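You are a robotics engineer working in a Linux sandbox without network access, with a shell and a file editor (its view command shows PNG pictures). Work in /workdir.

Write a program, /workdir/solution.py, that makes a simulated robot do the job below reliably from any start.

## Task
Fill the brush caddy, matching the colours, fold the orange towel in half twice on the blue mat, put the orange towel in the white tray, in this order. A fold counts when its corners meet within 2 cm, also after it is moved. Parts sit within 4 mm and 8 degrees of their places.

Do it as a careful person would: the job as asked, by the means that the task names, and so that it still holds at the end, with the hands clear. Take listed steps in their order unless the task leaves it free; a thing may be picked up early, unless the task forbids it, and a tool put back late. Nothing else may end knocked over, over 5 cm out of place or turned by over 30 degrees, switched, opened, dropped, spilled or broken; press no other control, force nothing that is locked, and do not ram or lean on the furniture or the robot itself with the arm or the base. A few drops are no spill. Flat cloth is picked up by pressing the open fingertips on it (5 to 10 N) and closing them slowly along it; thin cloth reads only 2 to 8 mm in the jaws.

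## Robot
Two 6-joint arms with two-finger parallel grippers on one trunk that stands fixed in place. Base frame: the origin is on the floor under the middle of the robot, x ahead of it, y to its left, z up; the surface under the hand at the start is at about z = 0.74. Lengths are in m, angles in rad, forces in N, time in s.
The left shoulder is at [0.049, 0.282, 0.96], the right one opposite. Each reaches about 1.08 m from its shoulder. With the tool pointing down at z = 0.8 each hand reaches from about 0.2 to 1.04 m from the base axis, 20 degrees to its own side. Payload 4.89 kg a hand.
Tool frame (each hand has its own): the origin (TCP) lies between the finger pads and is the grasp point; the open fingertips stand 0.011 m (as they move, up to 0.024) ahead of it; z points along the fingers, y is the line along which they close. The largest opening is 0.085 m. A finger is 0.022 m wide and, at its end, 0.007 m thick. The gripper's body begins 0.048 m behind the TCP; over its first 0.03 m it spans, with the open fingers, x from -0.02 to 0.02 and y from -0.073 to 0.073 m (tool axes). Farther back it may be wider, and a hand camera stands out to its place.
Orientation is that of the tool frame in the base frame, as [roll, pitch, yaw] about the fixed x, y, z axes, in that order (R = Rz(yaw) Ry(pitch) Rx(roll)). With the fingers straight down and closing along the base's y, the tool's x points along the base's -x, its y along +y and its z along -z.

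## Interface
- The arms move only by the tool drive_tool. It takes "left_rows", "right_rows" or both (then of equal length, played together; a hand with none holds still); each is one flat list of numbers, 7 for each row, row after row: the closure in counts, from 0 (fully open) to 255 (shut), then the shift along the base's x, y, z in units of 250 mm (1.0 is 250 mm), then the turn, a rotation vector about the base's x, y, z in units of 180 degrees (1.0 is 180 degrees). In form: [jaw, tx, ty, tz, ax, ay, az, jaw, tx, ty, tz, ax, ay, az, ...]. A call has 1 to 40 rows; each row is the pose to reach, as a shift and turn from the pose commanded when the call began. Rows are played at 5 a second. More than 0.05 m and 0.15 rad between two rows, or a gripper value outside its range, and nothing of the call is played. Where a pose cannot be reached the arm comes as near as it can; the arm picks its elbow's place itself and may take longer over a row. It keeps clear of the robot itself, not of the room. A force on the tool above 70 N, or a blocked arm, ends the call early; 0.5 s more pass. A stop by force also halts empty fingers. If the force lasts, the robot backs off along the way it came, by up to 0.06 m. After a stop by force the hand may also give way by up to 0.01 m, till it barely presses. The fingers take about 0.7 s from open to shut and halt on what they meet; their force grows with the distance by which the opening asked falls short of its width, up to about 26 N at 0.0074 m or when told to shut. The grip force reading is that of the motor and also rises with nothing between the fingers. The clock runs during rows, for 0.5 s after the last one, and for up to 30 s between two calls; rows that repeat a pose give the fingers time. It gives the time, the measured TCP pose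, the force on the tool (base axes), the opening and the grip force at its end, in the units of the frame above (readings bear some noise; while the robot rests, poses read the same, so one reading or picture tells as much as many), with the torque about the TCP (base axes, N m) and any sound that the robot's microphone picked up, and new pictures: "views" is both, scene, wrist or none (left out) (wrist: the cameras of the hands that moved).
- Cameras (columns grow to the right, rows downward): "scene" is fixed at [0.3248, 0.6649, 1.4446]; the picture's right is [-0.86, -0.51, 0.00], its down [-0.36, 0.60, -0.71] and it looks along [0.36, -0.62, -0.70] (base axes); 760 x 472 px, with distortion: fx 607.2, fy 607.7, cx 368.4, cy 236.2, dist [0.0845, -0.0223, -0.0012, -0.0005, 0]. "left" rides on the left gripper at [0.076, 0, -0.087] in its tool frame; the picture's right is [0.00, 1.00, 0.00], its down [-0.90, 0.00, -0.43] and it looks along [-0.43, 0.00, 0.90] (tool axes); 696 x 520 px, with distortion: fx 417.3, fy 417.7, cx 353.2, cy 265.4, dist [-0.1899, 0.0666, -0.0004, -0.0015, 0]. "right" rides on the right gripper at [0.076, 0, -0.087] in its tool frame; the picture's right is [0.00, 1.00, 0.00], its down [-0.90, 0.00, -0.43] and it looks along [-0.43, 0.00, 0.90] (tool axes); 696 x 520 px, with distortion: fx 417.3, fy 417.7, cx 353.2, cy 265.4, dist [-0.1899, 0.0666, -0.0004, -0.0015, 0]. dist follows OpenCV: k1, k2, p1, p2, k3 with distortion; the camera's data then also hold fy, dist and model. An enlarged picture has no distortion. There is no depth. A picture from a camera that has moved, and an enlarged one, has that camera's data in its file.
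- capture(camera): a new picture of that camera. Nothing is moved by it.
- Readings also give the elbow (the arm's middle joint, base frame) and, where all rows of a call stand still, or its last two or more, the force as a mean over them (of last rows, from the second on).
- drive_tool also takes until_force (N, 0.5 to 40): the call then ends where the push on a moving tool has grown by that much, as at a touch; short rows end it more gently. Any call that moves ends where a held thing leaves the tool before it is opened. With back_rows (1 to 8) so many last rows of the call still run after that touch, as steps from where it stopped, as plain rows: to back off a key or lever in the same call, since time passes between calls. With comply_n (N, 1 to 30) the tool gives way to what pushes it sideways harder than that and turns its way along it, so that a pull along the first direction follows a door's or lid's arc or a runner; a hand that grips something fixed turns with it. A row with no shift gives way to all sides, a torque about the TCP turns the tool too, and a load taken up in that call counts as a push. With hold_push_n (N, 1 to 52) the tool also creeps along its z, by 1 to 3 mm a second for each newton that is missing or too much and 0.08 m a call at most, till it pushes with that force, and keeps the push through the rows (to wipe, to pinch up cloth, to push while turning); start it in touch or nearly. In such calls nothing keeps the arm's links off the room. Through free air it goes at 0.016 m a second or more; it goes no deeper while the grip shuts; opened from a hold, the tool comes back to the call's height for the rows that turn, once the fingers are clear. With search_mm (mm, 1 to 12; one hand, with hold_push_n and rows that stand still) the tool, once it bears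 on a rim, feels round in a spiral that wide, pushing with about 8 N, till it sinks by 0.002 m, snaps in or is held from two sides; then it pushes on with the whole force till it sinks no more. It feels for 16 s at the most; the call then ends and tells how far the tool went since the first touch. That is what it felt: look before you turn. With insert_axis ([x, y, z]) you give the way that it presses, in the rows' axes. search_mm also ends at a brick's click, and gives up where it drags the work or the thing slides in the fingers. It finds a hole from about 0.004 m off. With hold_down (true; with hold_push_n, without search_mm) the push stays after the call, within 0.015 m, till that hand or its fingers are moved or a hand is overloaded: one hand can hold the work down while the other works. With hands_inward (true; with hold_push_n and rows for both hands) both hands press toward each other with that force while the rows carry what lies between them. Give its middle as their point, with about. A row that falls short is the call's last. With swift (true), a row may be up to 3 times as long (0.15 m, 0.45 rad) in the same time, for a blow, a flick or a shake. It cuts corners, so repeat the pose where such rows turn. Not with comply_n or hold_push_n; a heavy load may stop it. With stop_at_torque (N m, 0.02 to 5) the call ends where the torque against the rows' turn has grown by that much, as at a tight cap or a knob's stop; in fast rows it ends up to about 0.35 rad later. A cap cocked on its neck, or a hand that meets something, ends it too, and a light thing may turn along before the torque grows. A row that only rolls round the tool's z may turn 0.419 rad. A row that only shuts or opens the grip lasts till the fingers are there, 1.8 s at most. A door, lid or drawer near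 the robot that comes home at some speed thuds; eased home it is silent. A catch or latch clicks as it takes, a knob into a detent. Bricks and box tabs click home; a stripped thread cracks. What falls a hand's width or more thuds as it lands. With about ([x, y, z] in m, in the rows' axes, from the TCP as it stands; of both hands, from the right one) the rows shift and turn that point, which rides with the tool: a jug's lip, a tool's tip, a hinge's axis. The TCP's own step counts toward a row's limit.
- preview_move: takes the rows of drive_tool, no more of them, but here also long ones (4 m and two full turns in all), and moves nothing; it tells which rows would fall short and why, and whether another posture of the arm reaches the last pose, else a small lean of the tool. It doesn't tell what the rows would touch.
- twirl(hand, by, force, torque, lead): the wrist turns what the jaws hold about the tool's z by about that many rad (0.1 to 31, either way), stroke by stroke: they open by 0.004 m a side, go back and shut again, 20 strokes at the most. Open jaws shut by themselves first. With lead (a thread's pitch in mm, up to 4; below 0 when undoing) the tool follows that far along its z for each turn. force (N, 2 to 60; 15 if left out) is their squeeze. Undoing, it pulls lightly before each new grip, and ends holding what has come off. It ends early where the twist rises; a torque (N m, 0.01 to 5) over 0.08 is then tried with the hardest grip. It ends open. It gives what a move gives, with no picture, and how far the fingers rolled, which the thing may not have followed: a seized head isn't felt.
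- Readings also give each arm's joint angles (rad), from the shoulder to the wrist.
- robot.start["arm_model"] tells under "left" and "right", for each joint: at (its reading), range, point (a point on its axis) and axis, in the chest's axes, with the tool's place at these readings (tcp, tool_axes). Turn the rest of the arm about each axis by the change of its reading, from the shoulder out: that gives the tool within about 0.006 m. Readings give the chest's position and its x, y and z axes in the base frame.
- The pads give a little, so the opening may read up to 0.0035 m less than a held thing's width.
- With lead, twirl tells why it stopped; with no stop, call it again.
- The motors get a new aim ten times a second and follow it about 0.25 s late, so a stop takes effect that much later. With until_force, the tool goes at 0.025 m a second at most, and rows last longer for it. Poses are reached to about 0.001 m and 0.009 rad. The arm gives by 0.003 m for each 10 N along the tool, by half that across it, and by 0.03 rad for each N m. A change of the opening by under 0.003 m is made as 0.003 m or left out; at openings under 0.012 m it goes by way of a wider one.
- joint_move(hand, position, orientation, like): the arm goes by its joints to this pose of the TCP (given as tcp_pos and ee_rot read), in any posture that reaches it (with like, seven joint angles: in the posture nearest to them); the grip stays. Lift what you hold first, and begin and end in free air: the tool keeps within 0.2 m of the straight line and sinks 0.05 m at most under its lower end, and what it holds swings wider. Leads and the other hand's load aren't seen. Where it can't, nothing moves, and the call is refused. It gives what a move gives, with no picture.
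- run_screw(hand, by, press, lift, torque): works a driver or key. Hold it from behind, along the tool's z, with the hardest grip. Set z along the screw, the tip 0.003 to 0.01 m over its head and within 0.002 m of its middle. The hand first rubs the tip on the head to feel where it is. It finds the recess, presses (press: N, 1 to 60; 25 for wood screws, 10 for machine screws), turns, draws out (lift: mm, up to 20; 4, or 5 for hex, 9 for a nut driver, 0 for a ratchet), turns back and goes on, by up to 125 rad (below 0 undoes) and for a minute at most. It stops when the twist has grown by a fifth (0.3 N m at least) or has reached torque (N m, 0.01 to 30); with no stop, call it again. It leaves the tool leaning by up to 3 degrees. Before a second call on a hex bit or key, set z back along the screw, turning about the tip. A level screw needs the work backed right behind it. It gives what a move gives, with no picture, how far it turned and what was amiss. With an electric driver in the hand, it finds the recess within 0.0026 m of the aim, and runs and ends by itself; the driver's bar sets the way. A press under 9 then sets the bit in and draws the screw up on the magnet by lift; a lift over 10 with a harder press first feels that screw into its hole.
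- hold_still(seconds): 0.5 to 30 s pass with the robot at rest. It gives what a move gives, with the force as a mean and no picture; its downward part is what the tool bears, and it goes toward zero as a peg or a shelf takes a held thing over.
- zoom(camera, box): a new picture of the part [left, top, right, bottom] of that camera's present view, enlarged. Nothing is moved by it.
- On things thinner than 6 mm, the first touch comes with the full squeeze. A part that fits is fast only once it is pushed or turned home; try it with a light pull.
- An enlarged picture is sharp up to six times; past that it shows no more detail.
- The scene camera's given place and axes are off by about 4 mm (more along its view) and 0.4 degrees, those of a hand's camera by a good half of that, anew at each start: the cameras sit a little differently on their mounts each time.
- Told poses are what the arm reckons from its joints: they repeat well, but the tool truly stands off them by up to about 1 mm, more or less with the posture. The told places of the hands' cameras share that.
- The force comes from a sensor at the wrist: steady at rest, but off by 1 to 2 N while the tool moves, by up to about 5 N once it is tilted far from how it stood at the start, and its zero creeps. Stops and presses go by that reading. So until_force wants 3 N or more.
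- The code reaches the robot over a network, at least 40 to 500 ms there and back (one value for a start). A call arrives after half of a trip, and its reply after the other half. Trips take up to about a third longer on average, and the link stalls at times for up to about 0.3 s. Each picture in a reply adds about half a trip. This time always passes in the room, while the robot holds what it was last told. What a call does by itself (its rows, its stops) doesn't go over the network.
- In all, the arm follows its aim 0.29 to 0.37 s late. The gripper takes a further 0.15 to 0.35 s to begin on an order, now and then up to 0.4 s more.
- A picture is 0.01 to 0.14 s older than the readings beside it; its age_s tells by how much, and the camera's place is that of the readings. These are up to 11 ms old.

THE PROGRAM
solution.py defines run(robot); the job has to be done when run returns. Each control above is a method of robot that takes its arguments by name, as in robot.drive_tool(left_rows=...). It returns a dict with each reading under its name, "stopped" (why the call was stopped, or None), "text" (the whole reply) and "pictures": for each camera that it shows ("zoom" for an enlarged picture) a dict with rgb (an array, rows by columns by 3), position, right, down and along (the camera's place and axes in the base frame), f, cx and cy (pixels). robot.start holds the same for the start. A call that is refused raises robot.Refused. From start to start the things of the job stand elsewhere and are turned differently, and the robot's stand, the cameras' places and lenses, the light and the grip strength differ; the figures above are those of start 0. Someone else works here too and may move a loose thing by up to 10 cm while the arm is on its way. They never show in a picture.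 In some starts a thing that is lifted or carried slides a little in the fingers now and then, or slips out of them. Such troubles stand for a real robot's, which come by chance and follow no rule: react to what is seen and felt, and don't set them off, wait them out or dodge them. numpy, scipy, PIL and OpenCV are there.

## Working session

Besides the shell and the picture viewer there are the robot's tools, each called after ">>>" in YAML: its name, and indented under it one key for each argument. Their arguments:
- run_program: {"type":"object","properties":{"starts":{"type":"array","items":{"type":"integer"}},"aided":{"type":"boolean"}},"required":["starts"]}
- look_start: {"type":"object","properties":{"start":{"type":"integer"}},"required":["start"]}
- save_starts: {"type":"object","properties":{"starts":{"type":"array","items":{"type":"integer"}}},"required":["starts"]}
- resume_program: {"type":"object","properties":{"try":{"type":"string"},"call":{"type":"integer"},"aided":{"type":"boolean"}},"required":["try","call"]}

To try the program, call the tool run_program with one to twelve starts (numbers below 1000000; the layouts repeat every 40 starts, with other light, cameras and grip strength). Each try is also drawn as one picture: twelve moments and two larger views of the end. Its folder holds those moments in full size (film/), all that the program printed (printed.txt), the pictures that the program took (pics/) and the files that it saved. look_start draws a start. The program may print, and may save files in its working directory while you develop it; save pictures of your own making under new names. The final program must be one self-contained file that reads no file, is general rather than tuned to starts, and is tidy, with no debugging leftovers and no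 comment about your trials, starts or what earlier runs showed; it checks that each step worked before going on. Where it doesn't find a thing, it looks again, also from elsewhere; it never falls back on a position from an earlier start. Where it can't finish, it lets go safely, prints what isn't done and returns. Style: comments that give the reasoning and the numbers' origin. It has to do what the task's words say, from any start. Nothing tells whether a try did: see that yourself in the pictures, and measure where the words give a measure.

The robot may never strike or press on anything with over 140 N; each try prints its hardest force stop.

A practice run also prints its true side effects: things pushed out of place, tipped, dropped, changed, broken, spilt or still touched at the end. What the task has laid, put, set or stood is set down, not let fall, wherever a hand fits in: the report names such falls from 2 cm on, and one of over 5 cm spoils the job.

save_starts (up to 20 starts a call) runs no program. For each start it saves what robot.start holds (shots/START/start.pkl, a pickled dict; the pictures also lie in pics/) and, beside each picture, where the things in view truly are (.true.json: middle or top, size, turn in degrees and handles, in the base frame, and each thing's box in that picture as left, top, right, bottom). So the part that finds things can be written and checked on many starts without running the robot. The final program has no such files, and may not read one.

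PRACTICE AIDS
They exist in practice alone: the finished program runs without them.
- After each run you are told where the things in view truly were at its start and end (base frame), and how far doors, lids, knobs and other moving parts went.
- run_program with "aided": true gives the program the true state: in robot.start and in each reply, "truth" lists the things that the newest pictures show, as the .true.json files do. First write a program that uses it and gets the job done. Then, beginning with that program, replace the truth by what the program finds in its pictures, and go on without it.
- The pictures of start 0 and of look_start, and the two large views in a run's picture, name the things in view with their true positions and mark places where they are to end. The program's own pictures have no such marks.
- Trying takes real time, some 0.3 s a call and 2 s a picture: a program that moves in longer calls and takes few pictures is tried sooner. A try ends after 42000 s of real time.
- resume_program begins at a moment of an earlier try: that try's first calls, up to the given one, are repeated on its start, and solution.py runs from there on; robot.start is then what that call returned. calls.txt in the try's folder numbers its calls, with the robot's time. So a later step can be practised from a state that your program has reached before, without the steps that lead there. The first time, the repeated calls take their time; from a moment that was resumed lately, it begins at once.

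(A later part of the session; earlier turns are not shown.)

```bash
cd /workdir && sed -n 380,740p src/f_towel.py; cat src/g_run.py
```

```text
                    speed=0.05, rest=1)
        self.rise("right")
        self.middle = outline.middle + shift

    def shift_for(self, outline, pinches):
        """How far the towel has to slide to give the hands room for these pinches; or None."""
        def room(shift):
            return min(self.room(hand, pinch, shift) for hand, pinch in pinches.items())

        def free(shift):
            rim = outline.xy[::10] + shift
            return min(self.caddy.gap(rim).min(), self.tray.gap(rim).min(),
                       MAT_HALF + 0.03 - np.abs(rim - self.mat).max())

        if room((0, 0)) > 0.008:
            return np.zeros(2)
        shifts = Grid(self.mat - outline.middle, 0.135, 0.015).xy.reshape(-1, 2)
        shift = max(shifts, key=lambda shift: min(room(shift), 0.025) + 2 * min(free(shift), 0.01)
                    - 0.02 * np.linalg.norm(shift) - 0.04 * (room(shift) < 0.012))
        return shift if room(shift) > 0.01 and self.tray.gap(outline.middle) > 0.02 else None

    def make_room(self, outline, pinches):
        """Gives whether the hands have room for these pinches. If not, moves the towel."""
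        shift = self.shift_for(outline, pinches)
        if shift is None:
            self.hang_out(outline)
        elif shift.any():
            self.shove(outline, shift)
        return shift is not None and not shift.any()

    def let_go(self):
        """After a mishap: set down what is still held, and free both hands."""
        rig = self.rig
        holding = [hand for hand in HANDS if self.holding(hand)]
        for hand in HANDS:
            if hand not in holding:
                rig.go(hand, opening=max(rig.opening(hand), 0.04), roughly=True)
                self.rise(hand)
                rig.go(hand, self.park(hand), roughly=True)
        if not holding:
            return
        tips = {hand: self.tips(hand) for hand in holding}
        middle = np.mean(list(tips.values()), 0)
        if middle[2] > TABLE + 0.14 and not self.folds:
            # Cloth that hangs is drawn from far to near as it comes down, so that it lands spread.
            self.middle = np.array([self.near + 0.15, self.line])
            way = [(self.middle + [0.1, 0], min(middle[2], 1.1)),
                   (self.middle - [0.11, 0], TABLE + 0.03)]
            rig.move({hand: [(self.held_at(hand, xy + (tips[hand] - middle)[:2], z,
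                                           rig.pose(hand).yaw), None) for xy, z in way]
                      for hand in holding}, speed=0.1, roughly=True)
        low = TABLE + 0.014 + self.folds * PLY
        rig.move({hand: [(rig.pose(hand).shifted((low - self.tips(hand)[2]) * UP), None)]
                  for hand in holding}, speed=0.05, until_force=8, roughly=True)
        rig.move({hand: [(None, 0.045)] for hand in holding}, rest=1, roughly=True)
        self.rise(*holding)

    # ------------------------------------------------------------ spreading

    def holds(self, outline):
        """The holds by which the towel may be spread, the most promising first."""
        corners, ranked = outline.corners(), []
        guesses = sum(not hold.sure for hold in self.spreads)
        for first, last in itertools.permutations(corners + outline.straights(), 2):
            if max(first.score, last.score) < 0.4:
                continue
            # True corners may lie close together. Any other place has to be far enough from the
            # corner for both hands; then the corner's other edge hangs free and lands in the open.
            hold, way = Hold(first, last), (last.index - first.index) % len(outline.xy)
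            legs = [min(*place.lengths, 0.05) for place in (first, last)]
            # One of the two has to lie well open, to be still free when the other is lifted.
            if ((0.1 if hold.true > 0.2 else 0.285) < hold.apart < SIDE + 0.02 and max(legs) > 0.033
                    and hold.turn < 1.9 and len(self.spreads) < 5 and (hold.sure or guesses < 2)):
                passed = sum(corner.score for corner in corners
                             if 0 < (corner.index - first.index) % len(outline.xy) < way)
                ranked.append((hold.true + 0.3 * (first.score + last.score) + 15 * sum(legs)
                               - 0.2 * hold.turn - 0.2 * hold.far - passed
                               - 3 * max(0.001 * way - SIDE, 0), hold))
        return [hold for _, hold in sorted(ranked, key=lambda trial: -trial[0])]

    def aside(self, hand, hold):
        """Where the corner that is taken first waits, so that the other hand has room."""
        second = other(hand)
        stays, pinch = hold.corners[second].xy, hold.pinches[second].pose
        between, taken = hold.corners[hand].xy - stays, hold.pinches[hand].pose
        apart = np.clip(hold.apart - 0.03, 0.22, 0.25)
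        comes = [self.park(second)] * 2 + [self.facing(second, stays, 0.25, pinch.yaw), pinch]
        for toward in (0.0, 0.5, 1.0, 2.0):     # along the edge if it can, else more to its side
            xy = stays + apart * unit(unit(between) + [0, toward * SIGN[hand]])
            pose = self.held_at(hand, xy, TABLE + 0.09, taken.yaw)
            if self.clearance(pose, 0.02) > 0.015 and self.rig.can({
                    hand: [(taken, None)] + [(pose, None)] * 3,
                    second: [(leg, None) for leg in comes]}):
                return pose
        return None

    def open_out(self, outline):
        """Spread the towel with both hands; or else hang it out by one corner, to stretch it."""
        # A hold or corner that couldn't be taken is passed over after a while.
        for hold in self.holds(outline)[self.misses // 3:5] if self.stacked < 2 else []:
            shift = self.shift_for(outline, hold.pinches)
            if shift is None:
                continue
            if shift.any():
                self.misses += 1
                self.shove(outline, shift)
                return
            # The more covered corner is taken first, as lifting the other one might bury it.
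            first = min(HANDS, key=lambda hand: (isinstance(hold.corners[hand], Corner),
                                                 min(*hold.corners[hand].lengths, 0.04)))
            if aside := self.aside(first, hold):
                self.spreads.append(hold)
                self.misses += 1
                self.spread(hold, first, aside)
                self.misses = 0
                return
        true = sorted((corner for corner in outline.corners() if corner.score > 0.4),
                      key=lambda corner: -min(*corner.lengths, 0.05))
        corner = (true + [None])[self.misses % (len(true) + 1)]
        if not corner or self.make_room(outline, {"right": Pinch.at_corner("right", corner)}):
            self.hang_out(outline, corner)

    def hang_out(self, outline, corner=None):
        """Lift the towel by a corner, or by a pleat in its middle, and draw it out on the mat."""
        rig, hand = self.rig, "right"
        self.give_up_folds()
        self.misses += 1
        # The diagonal runs to the near left, so that an edge may come to face the robot.
        end, axis, yaw = np.array([self.near + 0.01, self.line + 0.09]), heading(-0.5), 0.0
        if corner:
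            # Corners on top of each other would stay so; every third time that is allowed for.
            pinch = self.aim(hand, corner)
            self.take_top(hand, pinch, max(self.stacked, self.hangs % 3 // 2))
            self.stacked, yaw = 0, bearing(axis) + wrap(pinch.pose.yaw - bearing(pinch.inward))
        else:
            pinch = Pinch(outline.core, heading(np.pi / 2), yaw)
            self.press_on(outline.core, pinch.opening)
            self.gather({hand: pinch})
        self.check_holding(hand)
        self.hangs, self.spreads, self.misses = self.hangs + 1, [], 0
        rig.go(hand, self.above(hand, rig.pose(hand), 0.2),
               *(self.held_at(hand, end + along * axis, TABLE + z, yaw)
                 for along, z in ((0.2, 0.46), (0.36, 0.45))), speed=0.15, rest=3)
        self.check_holding(hand)
        rig.go(hand, *(self.held_at(hand, end + along * axis, TABLE + z, yaw)
                       for along, z in ((0.36, 0.39), (0.05, 0.05), (0, 0.012))), speed=0.12)
        self.smooth_out({hand: axis})
        self.middle = end + 0.17 * axis

    def aim(self, hand, corner, far=False, within=0.025):
        """Look at the corner again from close by, just before it is taken."""
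        yaw = Pinch.at_corner(hand, corner).pose.yaw
        for _ in range(2):
            outline = self.look(hand, corner.xy, 0.25, yaw)
            seen = corner_near(outline.corners(slack=1.0) if isinstance(corner, Corner)
                               else outline.straights(), corner.xy, within)
            moved, corner, within = distance(seen.xy, corner.xy), seen, 0.025
            if moved < 0.03:
                break
        pinch = Pinch.at_corner(hand, corner, far)
        if self.room(hand, pinch) < 0.003:
            raise Failed(f"the {hand} hand has no room at its corner")
        return pinch

    def spread(self, hold, first, aside):
        """Let the towel hang from both hands and draw it flat onto the mat."""
        rig, second = self.rig, other(first)
        rig.go(second, self.park(second), roughly=True)
        pinches = {first: self.aim(first, hold.corners[first], hold.far)}
        self.take_top(first, pinches[first], self.stacked)
        rig.go(first, aside, speed=0.1)
        self.check_holding(first)
        pinches[second] = self.aim(second, hold.corners[second], hold.far, within=0.07)
        self.take_top(second, pinches[second], self.stacked)
        self.stacked = 0
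        yaws = {hand: pinch.pose.yaw + pinch.turn for hand, pinch in pinches.items()}
        left, right = map(self.tips, HANDS)
        # The cameras, which reach 0.1 m out from the fingers, come to face each other.
        half, slant = max(distance(left, right) / 2, 0.114), wrap(bearing(left - right) - np.pi / 2)

        def swung(rest):
            """The hands go round each other to stand side by side, with this much still to go."""
            goal = np.array([self.near + 0.12, self.line, 0.95])
            middle = goal + rest * ((left + right) / 2 - goal)
            across = half * left_of(heading(rest * slant))
            return {hand: self.held_at(hand, middle[:2] + SIGN[hand] * across, middle[2],
                                       yaws[hand] - rest * pinches[hand].turn) for hand in HANDS}

        def leg(before, z):
            """So far before the place where the held edge is set down."""
            return self.both(2 * HALF - before if hold.far else before, z, half, yaws)

        self.together(*map(swung, (0.67, 0.33, 0)), self.both(0.15, 1.1, half, yaws),
                      speed=0.15, rest=2)
        # The edge is pulled taut by feel, and eased again so that the grips aren't strained.
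        self.together(self.both(0.15, 1.1, SIDE / 2 - 0.008, yaws), speed=0.015, until_force=3)
        half = distance(*map(self.tips, HANDS)) / 2 - 0.003
        self.together(leg(0.27, 1.1), speed=0.15, rest=3)
        self.together(leg(0.27, 1.045), leg(0.05, 0.785), leg(0.0, TABLE + 0.01), speed=0.12)
        self.smooth_out({hand: turned(pinch.inward, pinch.turn) for hand, pinch in pinches.items()})
        self.middle = np.array([self.near + HALF, self.line])

    # ------------------------------------------------------------ folding

    def fold_over(self, corners):
        """Hang the towel from its near corners, lay it down away from the robot, and bring
        those corners back onto the lower ones."""
        self.rig.move({hand: [(self.facing(hand, corner.xy, 0.25, SIGN[hand] * np.pi / 4), OPEN)]
                       for hand, corner in corners.items()}, rest=1, roughly=True, views="wrist")
        seen = {hand: corner_near(self.outline(hand, corner.xy).corners(slack=1.0), corner.xy, 0.02)
                for hand, corner in corners.items()}
        self.pinch({hand: Pinch.at_corner(hand, seen[hand]) for hand in HANDS})

        def leg(ahead, z, degrees):
            yaws = {hand: SIGN[hand] * np.radians(degrees) for hand in HANDS}
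            return self.both(ahead, z, HALF, yaws, left)

        left = 0.0
        for tries_left in (2, 1, 0):
            self.together(leg(0.05, 0.925, 70), leg(-0.04, 1.045, 100), speed=0.15, rest=2)
            self.together(leg(0.06, 1.01, 100), leg(0.13, 0.965, 100), leg(0.18, 0.885, 45),
                          leg(0.1, 0.835, 45), speed=0.12, rest=1, views="wrist")
            if lower := self.lower_corners():
                # The towel may hang askew. The right hand needs 25 mm between it and the tray.
                short = 0.025 - self.tray.gap(lower[1] + [HELD, 0])
                if short < 0.005 or not tries_left:
                    break
                left = min(left + short, 0.03)
        else:
            self.together(leg(0.05, 0.925, 70), leg(0.15, 1.1, 45), speed=0.15)
            raise Failed("the towel's lower edge doesn't come to lie flat")

        def over(lower, ahead, z, half=HALF):
            # The second fold leaves the inner ply 2 cm longer than the outer one. Laid half of
            # that to the right, it ends half of that off at either end.
            right = unit(lower[1] - lower[0])
            middle = (lower[0] + lower[1]) / 2 + ahead * left_of(right) + 0.01 * right
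            along = half * turned(right, -0.04)     # the edge turns with that shift
            return {hand: self.held_at(hand, middle - SIGN[hand] * along, TABLE + z,
                                       bearing(left_of(right)) + SIGN[hand] * np.pi / 4)
                    for hand in HANDS}

        # Now that the lower edge is known, a little over half of the towel is laid down again, so
        # that the upper half comes back taut and finds the crease by itself.
        self.together(over(lower, 0.12, 0.125), over(lower, 0.175, 0.11), over(lower, 0.12, 0.11),
                      over(lower, 0.07, 0.085), speed=0.1, rest=1, views="wrist")
        lower = self.lower_corners() or lower
        self.together(over(lower, 0.042, 0.045), over(lower, HELD + 0.005, 0.016, HALF - 0.005),
                      speed=0.08)
        right = unit(lower[1] - lower[0])
        away = left_of(right)
        self.smooth_out({hand: unit(away + SIGN[hand] * right) for hand in HANDS}, plies=2)
        self.spreads = []
        self.folds, self.middle = 1, (lower[0] + lower[1]) / 2 + SIDE / 4 * away

    def lower_corners(self):
        """The two corners that lie on the mat under the hands, if both lie flat."""
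        lower = []
        for hand in HANDS:
            expected = np.array([self.near + 0.03, self.line + SIGN[hand] * SIDE / 2])
            near = [corner for corner in self.outline(hand, expected).corners()
                    if distance(corner.xy, expected) < 0.07 and corner.score > 0.3]
            if not near:
                return None
            lower.append(min(near, key=lambda corner: distance(corner.xy, expected)).xy)
        return lower if abs(distance(*lower) - SIDE) < 0.015 else None

    def fold_across(self, outline, sheet):
        """Take the strip's left end in an arc onto its right end."""
        rig, hand = self.rig, "right"
        right, away, yaw = sheet.right, sheet.away, bearing(sheet.away)

        def on_end(outline, side):
            """The place on this end's rim that lies 6 cm from the open side, near the corners."""
            inside = outline.rim(sheet.centre + side * 0.09 * right, -away) + 0.06 * away
            return outline.rim(inside, side * right)

        def over(xy, along, z, back=0.0):
            return self.held_at(hand, xy + along * right, TABLE + z, yaw, -back * right)

        start = on_end(outline, -1)
        pinch = Pinch(start, right, yaw, plies=2)
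        if not self.make_room(outline, {hand: pinch}):
            return
        self.pinch({hand: pinch})
        rig.go(hand, over(start, 0.04, 0.045), over(start, 0.08, 0.1), over(start, 0.15, 0.125),
               speed=0.12, rest=1, views="wrist")
        self.check_holding(hand)
        # The lying half slides a little as the other one is lifted, so its end is measured now.
        # Carrying moves the lower plies about 5 mm off the open side; that is allowed for.
        end = on_end(self.outline(hand, sheet.centre), 1) + 0.005 * away
        back = 0.3
        rig.go(hand, over(end, -0.115, 0.09, back), over(end, -0.09, 0.045, back), speed=0.12)
        rig.go(hand, over(end, -0.065, 0.04, back), speed=0.04, rest=1)
        self.check_holding(hand)
        # How much cloth the pinch has taken differs. So the hand stops short, and the left camera
        # measures from the lower end to the crease, which moves half as far as the hand draws on.
        # At a usual 164 mm the ends meet if the hand lets go 51 mm before the lower one.
        inside, beside = end - 0.1 * right, end - 0.13 * right - 0.04 * away
        seen = self.look("left", beside, 0.36, np.pi / 2)
        length = (seen.rim(beside, right) - seen.rim(inside, -right, PLY)) @ right
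        along = -0.051 + 2 * np.clip(length - 0.164, -0.007, 0.007)
        rig.go(hand, over(end, along, 0.04, back), speed=0.04, rest=1)
        rig.go("left", self.park("left"), roughly=True)
        # The cloth that is gathered in the jaws falls outward as the hand draws off.
        rig.go(hand, opening=0.04, rest=1)
        rig.go(hand, *(over(end, along + 0.03, z, back) for z in (0.042, 0.09)), speed=0.08)
        self.folds, self.middle = 2, sheet.centre + SIDE / 4 * right
        self.stroke(end - 0.04 * away, right)

    def stroke(self, end, way):
        """Brush over the packet to this end, so that no corner stays curled back."""
        def over(along, z):
            return self.held_at("right", end + along * way, TABLE + z, bearing(left_of(way)))

        self.rig.go("right", over(-0.1, 0.09), opening=0.001)
        self.rig.go("right", over(-0.1, 0.032), over(-0.08, 0.028), over(-0.005, 0.028),
                    over(-0.005, 0.06), speed=0.06)
        self.rise("right")

    def carry(self, outline, sheet):
        """Let the packet hang from its open corner, where the pinch keeps all four corners
        together, and lay it into the tray with its closed corner first."""
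        rig, hand = self.rig, "right"
        inward = unit(sheet.away - sheet.right)
        corner = sheet.place(0.003, sheet.width - 0.003)
        pinch = Pinch(corner, inward, bearing(inward) - np.pi / 2, plies=4)
        if not self.make_room(outline, {hand: pinch}):
            return
        self.pinch({hand: pinch})
        held = self.tips(hand)[:2]
        hangs = sheet.place(sheet.depth, 0) - held
        free = np.linalg.norm(hangs) - 0.015
        # A quarter turn takes the held corner to the tray's left, so the arm keeps off the wall.
        turn = wrap(self.tray.yaw - bearing(sheet.away)) - np.pi / 2
        goal = self.tray.xy + turned(held - sheet.centre + 0.01 * pinch.inward, turn)
        turn += 0.2     # the packet swings round by that much as the hand leans along the wall

        def over(xy, along, z, turn, lean=0.3):
            return self.held_at(hand, xy + along * turned(unit(hangs), turn), TABLE + z,
                                pinch.pose.yaw + turn, lean * turned(pinch.inward, turn))

        rig.go(hand, over(held, 0.015, 0.07, 0), over(held, 0.07, free + 0.07, 0), speed=0.1)
        rig.go(hand, over(goal, 0.95 * free, free + 0.07, turn), speed=0.12, rest=2)
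        self.check_holding(hand)
        # It is drawn a little as it lands. The plies have slid on each other while they hung
        # straight, and slide back as the hand leans back over the packet for a moment.
        way = [(0.95, 1, 0), (0.47, 0.7, -0.3), (0.1, 0.35, -0.5), (0, 0.1, -0.5), (0, 0.11, 0.3)]
        rig.go(hand, *(over(goal, along * free, z * free + 0.004, turn, lean)
                       for along, z, lean in way), speed=0.08)
        self.middle, self.carried = self.tray.xy, True
        rig.go(hand, over(goal, -0.005, 0.036, turn), opening=0.04, least=3, rest=1)
        rig.go(hand, over(goal, -0.015, 0.076, turn), speed=0.08)
        self.rise(hand)


# ---------------------------------------------------------------- the whole job

def look_for_mat(rig):
    """The mat's middle. Everything else is looked for from there."""
    mat, _ = find_mat([rig.view(hand) for hand in HANDS], np.array([0.62, -0.2]), 0.35)
    for off in ((-0.12, -0.22), (-0.15, -0.1), (-0.05, -0.2), (-0.2, -0.2)):
        pose, before = rig.reaching("right", at_height(mat + off, 1.1), 0.0, (-0.1, -0.1)), mat
        mat, score = find_mat([rig.look("right", pose, opening=OPEN)], mat, 0.15)
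        if score > 0.3 and distance(mat, before) < 0.1:
            return mat
    raise Failed("the blue mat is not in sight")


def run(robot):
    rig = Rig(robot)
    to_do = ["fill the caddy", "fold the towel twice and put it in the tray"]
    try:
        mat = look_for_mat(rig)
        # A shelf hangs over the table 25 cm beyond the mat's middle and a wall stands 50 cm to
        # its right. The wrist and forearm reach up to 9 and 15 cm beyond the wrist's middle.
        rig.far_limit, rig.right_limit = mat[0] + 0.16, mat[1] - 0.3
        filling = CaddyJob(rig, mat)
        filling.run()
        del to_do[0]
        TowelJob(rig, mat, filling.caddy).run()
    except Failed as trouble:
        print(f"Gave up: {trouble}. Not done: {'; '.join(to_do)}.")
    else:
        print("Done: the caddy is filled and the folded towel lies in the tray.")
```

>>> run_program:
  starts: [400,401,402,403,404,405,406,407,409,410,411,412]

```text
start 400: the program ran to its end; ended at 397 s after 175 calls; force stops 0; side effects: none; picture: runs/093_start400/film.png
truly, at the start (base frame, m): brush caddy middle [0.693, 0.152, 0.758], turned 3.0 degrees; red dauber brush middle [0.499, 0.161, 0.784], turned 125.0 degrees; green dauber brush middle [0.873, 0.312, 0.784], turned -97.0 degrees; yellow dauber brush middle [0.555, 0.241, 0.784], turned -149.0 degrees; black dauber brush middle [0.947, 0.185, 0.784], turned 174.0 degrees; teal bottle middle [0.586, 0.385, 0.79], turned -17.0 degrees; purple bottle middle [0.56, 0.183, 0.79], turned -91.0 degrees; orange towel middle [0.736, -0.112, 0.759], its own corners [[0.68, -0.013, 0.743], [0.654, -0.122, 0.743], [0.731, -0.257, 0.743], [0.727, -0.036, 0.777]], 31% lying open; blue mat top [0.695, -0.08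, 0.74], turned 90.0 degrees; tray top [0.655, -0.43, 0.744], turned -90.0 degrees; white tray middle [0.655, -0.43, 0.755], turned -90.0 degrees
truly, at the end (base frame, m): brush caddy middle [0.693, 0.15, 0.758], turned 4.0 degrees; red dauber brush middle [0.638, 0.118, 0.792], turned 116.0 degrees; green dauber brush middle [0.695, 0.122, 0.792], turned -110.0 degrees; yellow dauber brush middle [0.75, 0.126, 0.792], turned -113.0 degrees; black dauber brush middle [0.69, 0.178, 0.792], turned 111.0 degrees; teal bottle middle [0.634, 0.175, 0.798], turned -54.0 degrees; purple bottle middle [0.746, 0.181, 0.798], turned -108.0 degrees; orange towel middle [0.647, -0.421, 0.756], its own corners [[0.582, -0.349, 0.77], [0.569, -0.345, 0.762], [0.576, -0.342, 0.75], [0.584, -0.348, 0.747]], 26% lying open; blue mat top [0.695, -0.08, 0.74], turned 90.0 degrees; tray top [0.655, -0.43, 0.744], turned -90.0 degrees; white tray middle [0.655, -0.43, 0.755], turned -90.0 degrees
Done: the caddy is filled and the folded towel lies in the tray.

start 401: the program ran to its end; ended at 437 s after 185 calls; force stops 0; side effects: none; picture: runs/093_start401/film.png
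truly, at the start (base frame, m): brush caddy middle [0.715, 0.13, 0.758], turned 111.0 degrees; red dauber brush middle [0.509, 0.184, 0.784], turned -15.0 degrees; green dauber brush middle [0.325, 0.135, 0.784], turned -82.0 degrees; yellow dauber brush middle [0.556, 0.384, 0.784], turned 43.0 degrees; black dauber brush middle [0.373, 0.193, 0.784], turned 173.0 degrees; teal bottle middle [0.44, 0.219, 0.79], turned 159.0 degrees; purple bottle middle [0.484, 0.094, 0.79], turned 143.0 degrees; orange towel middle [0.527, -0.15, 0.759], its own corners [[0.462, -0.06, 0.743], [0.452, -0.179, 0.743], [0.536, -0.297, 0.743], [0.512, -0.062, 0.774]], 29% lying open; tray top [0.505, -0.48, 0.744], turned -90.0 degrees; white tray middle [0.505, -0.48, 0.755], turned -90.0 degrees
truly, at the end (base frame, m): brush caddy middle [0.715, 0.131, 0.758], turned 112.0 degrees; red dauber brush middle [0.761, 0.089, 0.792], turned -21.0 degrees; green dauber brush middle [0.741, 0.141, 0.792], turned -23.0 degrees; yellow dauber brush middle [0.72, 0.194, 0.792], turned 4.0 degrees; black dauber brush middle [0.688, 0.12, 0.792], turned -154.0 degrees; teal bottle middle [0.708, 0.069, 0.798], turned 153.0 degrees; purple bottle middle [0.667, 0.173, 0.798], turned 164.0 degrees; orange towel middle [0.505, -0.472, 0.756], its own corners [[0.434, -0.404, 0.772], [0.417, -0.409, 0.754], [0.424, -0.403, 0.75], [0.433, -0.401, 0.747]], 27% lying open; blue mat top [0.545, -0.13, 0.74], turned 90.0 degrees; tray top [0.505, -0.48, 0.744], turned -90.0 degrees; white tray middle [0.505, -0.48, 0.755], turned -90.0 degrees
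the red brush is not between the jaws; looking again
Done: the caddy is filled and the folded towel lies in the tray.

start 402: the program ran to its end; ended at 373 s after 161 calls; force stops 0; side effects: none; picture: runs/093_start402/film.png
truly, at the start (base frame, m): brush caddy middle [0.85, 0.11, 0.758], turned 132.0 degrees; red dauber brush middle [0.666, 0.119, 0.784], turned -91.0 degrees; green dauber brush middle [0.533, 0.288, 0.784], turned 162.0 degrees; yellow dauber brush middle [0.543, 0.131, 0.784], turned 131.0 degrees; black dauber brush middle [0.443, 0.2, 0.784], turned 166.0 degrees; teal bottle middle [0.531, 0.201, 0.79], turned -93.0 degrees; purple bottle middle [0.426, 0.267, 0.79], turned 43.0 degrees; orange towel middle [0.666, -0.155, 0.759], its own corners [[0.593, -0.078, 0.743], [0.597, -0.195, 0.743], [0.699, -0.3, 0.743], [0.637, -0.066, 0.772]], 29% lying open; blue mat top [0.645, -0.13, 0.74], turned 90.0 degrees; tray top [0.605, -0.48, 0.744], turned -90.0 degrees; white tray middle [0.605, -0.48, 0.755], turned -90.0 degrees
truly, at the end (base frame, m): brush caddy middle [0.85, 0.109, 0.758], turned 132.0 degrees; red dauber brush middle [0.909, 0.086, 0.792], turned -85.0 degrees; green dauber brush middle [0.871, 0.128, 0.792], turned 152.0 degrees; yellow dauber brush middle [0.834, 0.17, 0.792], turned 144.0 degrees; black dauber brush middle [0.83, 0.09, 0.792], turned -118.0 degrees; teal bottle middle [0.868, 0.048, 0.798], turned -69.0 degrees; purple bottle middle [0.792, 0.131, 0.798], turned 61.0 degrees; orange towel middle [0.6, -0.474, 0.755], its own corners [[0.536, -0.403, 0.769], [0.519, -0.403, 0.754], [0.523, -0.402, 0.749], [0.532, -0.402, 0.747]], 27% lying open; blue mat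 top [0.645, -0.13, 0.74], turned 90.0 degrees; tray top [0.605, -0.48, 0.744], turned -90.0 degrees; white tray middle [0.605, -0.48, 0.755], turned -90.0 degrees
Done: the caddy is filled and the folded towel lies in the tray.

start 403: the program ran to its end; ended at 401 s after 162 calls; force stops 0; side effects: none; picture: runs/093_start403/film.png
truly, at the start (base frame, m): brush caddy middle [0.803, 0.147, 0.758], turned 131.0 degrees; red dauber brush middle [0.752, 0.34, 0.784], turned -99.0 degrees; green dauber brush middle [0.628, 0.179, 0.784], turned -55.0 degrees; yellow dauber brush middle [0.49, 0.174, 0.784], turned -149.0 degrees; black dauber brush middle [0.633, 0.401, 0.784], turned 138.0 degrees; teal bottle middle [0.548, 0.173, 0.79], turned 146.0 degrees; purple bottle middle [0.539, 0.237, 0.79], turned -153.0 degrees; orange towel middle [0.688, -0.132, 0.759], its own corners [[0.597, -0.069, 0.743], [0.626, -0.185, 0.743], [0.751, -0.257, 0.743], [0.637, -0.077, 0.782]], 29% lying open; blue mat top [0.695, -0.08, 0.74], turned 90.0 degrees; tray top [0.655, -0.43, 0.744], turned -90.0 degrees; white tray middle [0.655, -0.43, 0.755], turned -90.0 degrees
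truly, at the end (base frame, m): brush caddy middle [0.803, 0.146, 0.758], turned 131.0 degrees; red dauber brush middle [0.861, 0.122, 0.792], turned -113.0 degrees; green dauber brush middle [0.825, 0.164, 0.792], turned -57.0 degrees; yellow dauber brush middle [0.788, 0.207, 0.792], turned -170.0 degrees; black dauber brush middle [0.782, 0.127, 0.792], turned 175.0 degrees; teal bottle middle [0.818, 0.085, 0.798], turned -177.0 degrees; purple bottle middle [0.745, 0.169, 0.798], turned -135.0 degrees; orange towel middle [0.649, -0.42, 0.755], its own corners [[0.584, -0.352, 0.77], [0.571, -0.347, 0.755], [0.574, -0.342, 0.749], [0.586, -0.344, 0.747]], 26% lying open; blue mat top [0.695, -0.08, 0.74], turned 90.0 degrees; tray top [0.655, -0.43, 0.744], turned -90.0 degrees; white tray middle [0.655, -0.43, 0.755], turned -90.0 degrees
Done: the caddy is filled and the folded towel lies in the tray.

start 404: the program ran to its end; ended at 472 s after 180 calls; force stops 0; side effects: none; picture: runs/093_start404/film.png
truly, at the start (base frame, m): brush caddy middle [0.892, 0.18, 0.758], turned -20.0 degrees; red dauber brush middle [0.756, 0.215, 0.784], turned -160.0 degrees; green dauber brush middle [0.618, 0.156, 0.784], turned -6.0 degrees; yellow dauber brush middle [0.723, 0.348, 0.784], turned -140.0 degrees; black dauber brush middle [0.544, 0.223, 0.784], turned 27.0 degrees; teal bottle middle [0.68, 0.15, 0.79], turned -64.0 degrees; purple bottle middle [0.555, 0.157, 0.79], turned -133.0 degrees; orange towel middle [0.819, -0.118, 0.76], its own corners [[0.731, -0.054, 0.743], [0.759, -0.169, 0.743], [0.885, -0.251, 0.743], [0.773, -0.044, 0.778]], 30% lying open; blue mat top [0.745, -0.08, 0.74], turned 90.0 degrees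; tray top [0.705, -0.43, 0.744], turned -90.0 degrees; white tray middle [0.705, -0.43, 0.755], turned -90.0 degrees
truly, at the end (base frame, m): brush caddy middle [0.892, 0.18, 0.758], turned -20.0 degrees; red dauber brush middle [0.83, 0.173, 0.792], turned -162.0 degrees; green dauber brush middle [0.882, 0.154, 0.792], turned 1.0 degrees; yellow dauber brush middle [0.935, 0.135, 0.792], turned -113.0 degrees; black dauber brush middle [0.902, 0.207, 0.792], turned 115.0 degrees; teal bottle middle [0.849, 0.226, 0.798], turned -106.0 degrees; purple bottle middle [0.955, 0.188, 0.798], turned -117.0 degrees; orange towel middle [0.697, -0.422, 0.755], its own corners [[0.633, -0.351, 0.769], [0.617, -0.352, 0.765], [0.619, -0.348, 0.75], [0.628, -0.35, 0.747]], 27% lying open; blue mat top [0.745, -0.08, 0.74], turned 90.0 degrees; tray top [0.705, -0.43, 0.744], turned -90.0 degrees; white tray middle [0.705, -0.43, 0.755], turned -90.0 degrees
stopped in row 6 (left hand): the held thing left the tool; the commanded pose is now the measured one; looking again
Done: the caddy is filled and the folded towel lies in the tray.

start 405: the program ran to its end; ended at 413 s after 161 calls; force stops 0; side effects: none; picture: runs/093_start405/film.png
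truly, at the start (base frame, m): brush caddy middle [0.619, 0.237, 0.758], turned 161.0 degrees; red dauber brush middle [0.337, 0.174, 0.784], turned 90.0 degrees; green dauber brush middle [0.332, 0.395, 0.784], turned 32.0 degrees; yellow dauber brush middle [0.317, 0.294, 0.784], turned -145.0 degrees; black dauber brush middle [0.37, 0.295, 0.784], turned 169.0 degrees; teal bottle middle [0.471, 0.207, 0.79], turned 152.0 degrees; purple bottle middle [0.48, 0.282, 0.79], turned 33.0 degrees; orange towel middle [0.509, -0.048, 0.759], its own corners [[0.408, 0.007, 0.743], [0.447, -0.106, 0.743], [0.57, -0.175, 0.743], [0.481, -0.026, 0.786]], 34% lying open; blue mat top [0.495, -0.08, 0.74], turned 90.0 degrees; tray top [0.455, -0.43, 0.744], turned -90.0 degrees; white tray middle [0.455, -0.43, 0.755], turned -90.0 degrees
truly, at the end (base frame, m): brush caddy middle [0.619, 0.237, 0.758], turned 161.0 degrees; red dauber brush middle [0.682, 0.245, 0.792], turned 116.0 degrees; green dauber brush middle [0.629, 0.264, 0.792], turned 21.0 degrees; yellow dauber brush middle [0.575, 0.281, 0.792], turned -139.0 degrees; black dauber brush middle [0.61, 0.211, 0.792], turned 84.0 degrees; teal bottle middle [0.664, 0.193, 0.798], turned -130.0 degrees; purple bottle middle [0.557, 0.228, 0.798], turned 75.0 degrees; orange towel middle [0.451, -0.418, 0.755], its own corners [[0.381, -0.354, 0.77], [0.366, -0.356, 0.76], [0.37, -0.348, 0.749], [0.38, -0.347, 0.747]], 26% lying open; blue mat top [0.495, -0.08, 0.74], turned 90.0 degrees; tray top [0.455, -0.43, 0.744], turned -90.0 degrees; white tray middle [0.455, -0.43, 0.755], turned -90.0 degrees
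Done: the caddy is filled and the folded towel lies in the tray.

start 406: the program ran to its end; ended at 457 s after 185 calls; force stops 0; side effects: none; picture: runs/093_start406/film.png
truly, at the start (base frame, m): brush caddy middle [0.924, 0.107, 0.758], turned -144.0 degrees; red dauber brush middle [0.612, 0.272, 0.784], turned -123.0 degrees; green dauber brush middle [0.622, 0.115, 0.784], turned -123.0 degrees; yellow dauber brush middle [0.767, 0.123, 0.784], turned -166.0 degrees; black dauber brush middle [0.884, 0.328, 0.784], turned 155.0 degrees; teal bottle middle [0.659, 0.383, 0.79], turned 107.0 degrees; purple bottle middle [0.693, 0.215, 0.79], turned 115.0 degrees; orange towel middle [0.725, -0.175, 0.76], its own corners [[0.643, -0.102, 0.743], [0.661, -0.218, 0.743], [0.763, -0.299, 0.743], [0.694, -0.159, 0.789]], 27% lying open; blue mat top [0.745, -0.13, 0.74], turned 90.0 degrees; tray top [0.705, -0.48, 0.744], turned -90.0 degrees; white tray middle [0.705, -0.48, 0.755], turned -90.0 degrees
truly, at the end (base frame, m): brush caddy middle [0.924, 0.107, 0.758], turned -144.0 degrees; red dauber brush middle [0.953, 0.163, 0.792], turned -125.0 degrees; green dauber brush middle [0.908, 0.13, 0.792], turned -85.0 degrees; yellow dauber brush middle [0.862, 0.096, 0.792], turned -132.0 degrees; black dauber brush middle [0.941, 0.085, 0.792], turned 106.0 degrees; teal bottle middle [0.987, 0.117, 0.798], turned 58.0 degrees; purple bottle middle [0.896, 0.051, 0.798], turned 121.0 degrees; orange towel middle [0.702, -0.474, 0.755], its own corners [[0.636, -0.403, 0.77], [0.62, -0.404, 0.768], [0.624, -0.4, 0.748], [0.636, -0.403, 0.747]], 27% lying open; blue mat top [0.745, -0.13, 0.74], turned 90.0 degrees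; tray top [0.705, -0.48, 0.744], turned -90.0 degrees; white tray middle [0.705, -0.48, 0.755], turned -90.0 degrees
Done: the caddy is filled and the folded towel lies in the tray.

start 407: the program ran to its end; ended at 390 s after 128 calls; force stops 0; side effects: none; picture: runs/093_start407/film.png
truly, at the start (base frame, m): brush caddy middle [0.658, 0.346, 0.758], turned 98.0 degrees; red dauber brush middle [0.688, 0.148, 0.784], turned -83.0 degrees; green dauber brush middle [0.503, 0.162, 0.784], turned 52.0 degrees; yellow dauber brush middle [0.51, 0.389, 0.784], turned 50.0 degrees; black dauber brush middle [0.595, 0.15, 0.784], turned -165.0 degrees; teal bottle middle [0.843, 0.237, 0.79], turned 169.0 degrees; purple bottle middle [0.496, 0.312, 0.79], turned 159.0 degrees; orange towel middle [0.76, -0.109, 0.759], its own corners [[0.7, -0.013, 0.743], [0.682, -0.13, 0.743], [0.77, -0.257, 0.743], [0.749, -0.024, 0.775]], 30% lying open; blue mat top [0.695, -0.08, 0.74], turned 90.0 degrees; tray top [0.655, -0.43, 0.744], turned -90.0 degrees; white tray middle [0.655, -0.43, 0.755], turned -90.0 degrees
truly, at the end (base frame, m): brush caddy middle [0.66, 0.353, 0.758], turned 97.0 degrees; red dauber brush middle [0.695, 0.3, 0.792], turned -73.0 degrees; green dauber brush middle [0.689, 0.356, 0.792], turned 24.0 degrees; yellow dauber brush middle [0.681, 0.412, 0.792], turned 19.0 degrees; black dauber brush middle [0.632, 0.349, 0.792], turned -133.0 degrees; teal bottle middle [0.639, 0.295, 0.798], turned 148.0 degrees; purple bottle middle [0.625, 0.405, 0.798], turned 136.0 degrees; orange towel middle [0.76, -0.109, 0.759], its own corners [[0.7, -0.013, 0.743], [0.682, -0.13, 0.743], [0.77, -0.257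, 0.743], [0.749, -0.024, 0.775]], 30% lying open; blue mat top [0.695, -0.08, 0.74], turned 90.0 degrees; tray top [0.655, -0.43, 0.744], turned -90.0 degrees; white tray middle [0.655, -0.43, 0.755], turned -90.0 degrees
the caddy has moved while the green brush was put in; looking again
Gave up: not in the caddy: green brush. Not done: fill the caddy; fold the towel twice and put it in the tray.

start 409: the program ran to its end; ended at 449 s after 184 calls; force stops 0; side effects: none; picture: runs/093_start409/film.png
truly, at the start (base frame, m): brush caddy middle [0.829, 0.18, 0.758], turned -22.0 degrees; red dauber brush middle [0.498, 0.164, 0.784], turned 177.0 degrees; green dauber brush middle [0.616, 0.243, 0.784], turned 167.0 degrees; yellow dauber brush middle [0.64, 0.384, 0.784], turned 26.0 degrees; black dauber brush middle [0.557, 0.163, 0.784], turned -164.0 degrees; teal bottle middle [0.666, 0.141, 0.79], turned 171.0 degrees; purple bottle middle [0.595, 0.447, 0.79], turned 139.0 degrees; orange towel middle [0.75, -0.117, 0.76], its own corners [[0.677, -0.028, 0.744], [0.673, -0.145, 0.743], [0.77, -0.258, 0.743], [0.72, -0.09, 0.79]], 31% lying open; blue mat top [0.695, -0.08, 0.74], turned 90.0 degrees; tray top [0.655, -0.43, 0.744], turned -90.0 degrees; white tray middle [0.655, -0.43, 0.755], turned -90.0 degrees
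truly, at the end (base frame, m): brush caddy middle [0.828, 0.18, 0.758], turned -22.0 degrees; red dauber brush middle [0.765, 0.176, 0.792], turned -133.0 degrees; green dauber brush middle [0.817, 0.155, 0.792], turned 166.0 degrees; yellow dauber brush middle [0.869, 0.133, 0.792], turned 16.0 degrees; black dauber brush middle [0.839, 0.207, 0.792], turned 134.0 degrees; teal bottle middle [0.787, 0.228, 0.798], turned -180.0 degrees; purple bottle middle [0.891, 0.184, 0.798], turned 68.0 degrees; orange towel middle [0.649, -0.422, 0.755], its own corners [[0.587, -0.349, 0.77], [0.572, -0.349, 0.755], [0.572, -0.349, 0.749], [0.583, -0.348, 0.747]], 26% lying open; blue mat top [0.695, -0.08, 0.74], turned 90.0 degrees; tray top [0.655, -0.43, 0.744], turned -90.0 degrees; white tray middle [0.655, -0.43, 0.755], turned -90.0 degrees
stopped in row 6 (left hand): the held thing left the tool; the commanded pose is now the measured one; looking again
Done: the caddy is filled and the folded towel lies in the tray.

start 410: the program ran to its end; ended at 398 s after 174 calls; force stops 0; side effects: none; picture: runs/093_start410/film.png
truly, at the start (base frame, m): brush caddy middle [0.806, 0.165, 0.758], turned -88.0 degrees; red dauber brush middle [0.526, 0.357, 0.784], turned -115.0 degrees; green dauber brush middle [0.599, 0.244, 0.784], turned -40.0 degrees; yellow dauber brush middle [0.514, 0.248, 0.784], turned 53.0 degrees; black dauber brush middle [0.656, 0.229, 0.784], turned 158.0 degrees; teal bottle middle [0.666, 0.163, 0.79], turned 86.0 degrees; purple bottle middle [0.635, 0.341, 0.79], turned 118.0 degrees; orange towel middle [0.68, -0.115, 0.759], its own corners [[0.598, -0.038, 0.743], [0.608, -0.155, 0.743],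 [0.703, -0.245, 0.743], [0.669, -0.1, 0.8]], 33% lying open; blue mat top [0.695, -0.08, 0.74], turned 90.0 degrees; tray top [0.655, -0.43, 0.744], turned -90.0 degrees; white tray middle [0.655, -0.43, 0.755], turned -90.0 degrees
truly, at the end (base frame, m): brush caddy middle [0.806, 0.165, 0.758], turned -88.0 degrees; red dauber brush middle [0.775, 0.22, 0.792], turned -123.0 degrees; green dauber brush middle [0.777, 0.164, 0.792], turned -87.0 degrees; yellow dauber brush middle [0.779, 0.108, 0.792], turned 38.0 degrees; black dauber brush middle [0.833, 0.167, 0.792], turned -180.0 degrees; teal bottle middle [0.831, 0.222, 0.798], turned 74.0 degrees; purple bottle middle [0.835, 0.11, 0.798], turned 76.0 degrees; orange towel middle [0.65, -0.426, 0.756], its own corners [[0.59, -0.35, 0.77], [0.576, -0.352, 0.756], [0.576, -0.347, 0.748], [0.586, -0.351, 0.747]], 27% lying open; blue mat top [0.695, -0.08, 0.74], turned 90.0 degrees; tray top [0.655, -0.43, 0.744], turned -90.0 degrees; white tray middle [0.655, -0.43, 0.755], turned -90.0 degrees
stopped in row 5 (left hand): the held thing left the tool; the commanded pose is now the measured one; looking again
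Done: the caddy is filled and the folded towel lies in the tray.

start 411: the program ran to its end; ended at 404 s after 170 calls; force stops 0; side effects: none; picture: runs/093_start411/film.png
truly, at the start (base frame, m): brush caddy middle [0.644, -0.057, 0.758], turned -92.0 degrees; red dauber brush middle [0.762, -0.047, 0.784], turned -76.0 degrees; green dauber brush middle [0.549, -0.017, 0.784], turned 162.0 degrees; yellow dauber brush middle [0.483, -0.036, 0.784], turned 123.0 degrees; black dauber brush middle [0.425, 0.015, 0.784], turned -81.0 degrees; teal bottle middle [0.48, -0.108, 0.79], turned 13.0 degrees; purple bottle middle [0.411, -0.113, 0.79], turned 130.0 degrees; orange towel middle [0.657, -0.364, 0.761], its own corners [[0.581, -0.29, 0.743], [0.593, -0.407, 0.743], [0.685, -0.491, 0.744], [0.615, -0.305, 0.784]], 27% lying open; blue mat top [0.595, -0.38, 0.74], turned 90.0 degrees; tray top [0.555, -0.73, 0.744], turned -90.0 degrees; white tray middle [0.555, -0.73, 0.755], turned -90.0 degrees
truly, at the end (base frame, m): brush caddy middle [0.644, -0.057, 0.758], turned -92.0 degrees; red dauber brush middle [0.618, -0.001, 0.792], turned -80.0 degrees; green dauber brush middle [0.617, -0.057, 0.792], turned 117.0 degrees; yellow dauber brush middle [0.614, -0.113, 0.792], turned 103.0 degrees; black dauber brush middle [0.673, -0.058, 0.792], turned -42.0 degrees; teal bottle middle [0.674, -0.002, 0.798], turned 1.0 degrees; purple bottle middle [0.671, -0.114, 0.798], turned 139.0 degrees; orange towel middle [0.549, -0.721, 0.756], its own corners [[0.488, -0.652, 0.77], [0.471, -0.654, 0.758], [0.475, -0.641, 0.752], [0.479, -0.643, 0.747]], 27% lying open; blue mat top [0.595, -0.38, 0.74], turned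 90.0 degrees; tray top [0.555, -0.73, 0.744], turned -90.0 degrees; white tray middle [0.555, -0.73, 0.755], turned -90.0 degrees
Done: the caddy is filled and the folded towel lies in the tray.

start 412: the program ran to its end; ended at 406 s after 167 calls; force stops 0; side effects: none; picture: runs/093_start412/film.png
truly, at the start (base frame, m): brush caddy middle [0.769, 0.253, 0.758], turned 153.0 degrees; red dauber brush middle [0.497, 0.364, 0.784], turned -159.0 degrees; green dauber brush middle [0.638, 0.385, 0.784], turned -66.0 degrees; yellow dauber brush middle [0.528, 0.299, 0.784], turned 143.0 degrees; black dauber brush middle [0.561, 0.149, 0.784], turned -179.0 degrees; teal bottle middle [0.577, 0.217, 0.79], turned -94.0 degrees; purple bottle middle [0.497, 0.14, 0.79], turned 179.0 degrees; orange towel middle [0.793, -0.097, 0.76], its own corners [[0.764, 0.011, 0.743], [0.714, -0.09, 0.743], [0.74, -0.217, 0.744], [0.797, -0.035, 0.773]], 29% lying open; blue mat top [0.695, -0.08, 0.74], turned 90.0 degrees; tray top [0.655, -0.43, 0.744], turned -90.0 degrees; white tray middle [0.655, -0.43, 0.755], turned -90.0 degrees
truly, at the end (base frame, m): brush caddy middle [0.761, 0.255, 0.758], turned 151.0 degrees; red dauber brush middle [0.824, 0.253, 0.792], turned -147.0 degrees; green dauber brush middle [0.775, 0.28, 0.792], turned -73.0 degrees; yellow dauber brush middle [0.726, 0.307, 0.792], turned 148.0 degrees; black dauber brush middle [0.747, 0.23, 0.792], turned -166.0 degrees; teal bottle middle [0.797, 0.204, 0.798], turned -146.0 degrees; purple bottle middle [0.699, 0.258, 0.798], turned -132.0 degrees; orange towel middle [0.65, -0.419, 0.755], its own corners [[0.578, -0.355, 0.769], [0.567, -0.351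, 0.753], [0.57, -0.349, 0.748], [0.582, -0.35, 0.747]], 26% lying open; blue mat top [0.695, -0.08, 0.74], turned 90.0 degrees; tray top [0.655, -0.43, 0.744], turned -90.0 degrees; white tray middle [0.655, -0.43, 0.755], turned -90.0 degrees
the caddy has moved while the red brush was put in; looking again
Done: the caddy is filled and the folded towel lies in the tray.
```

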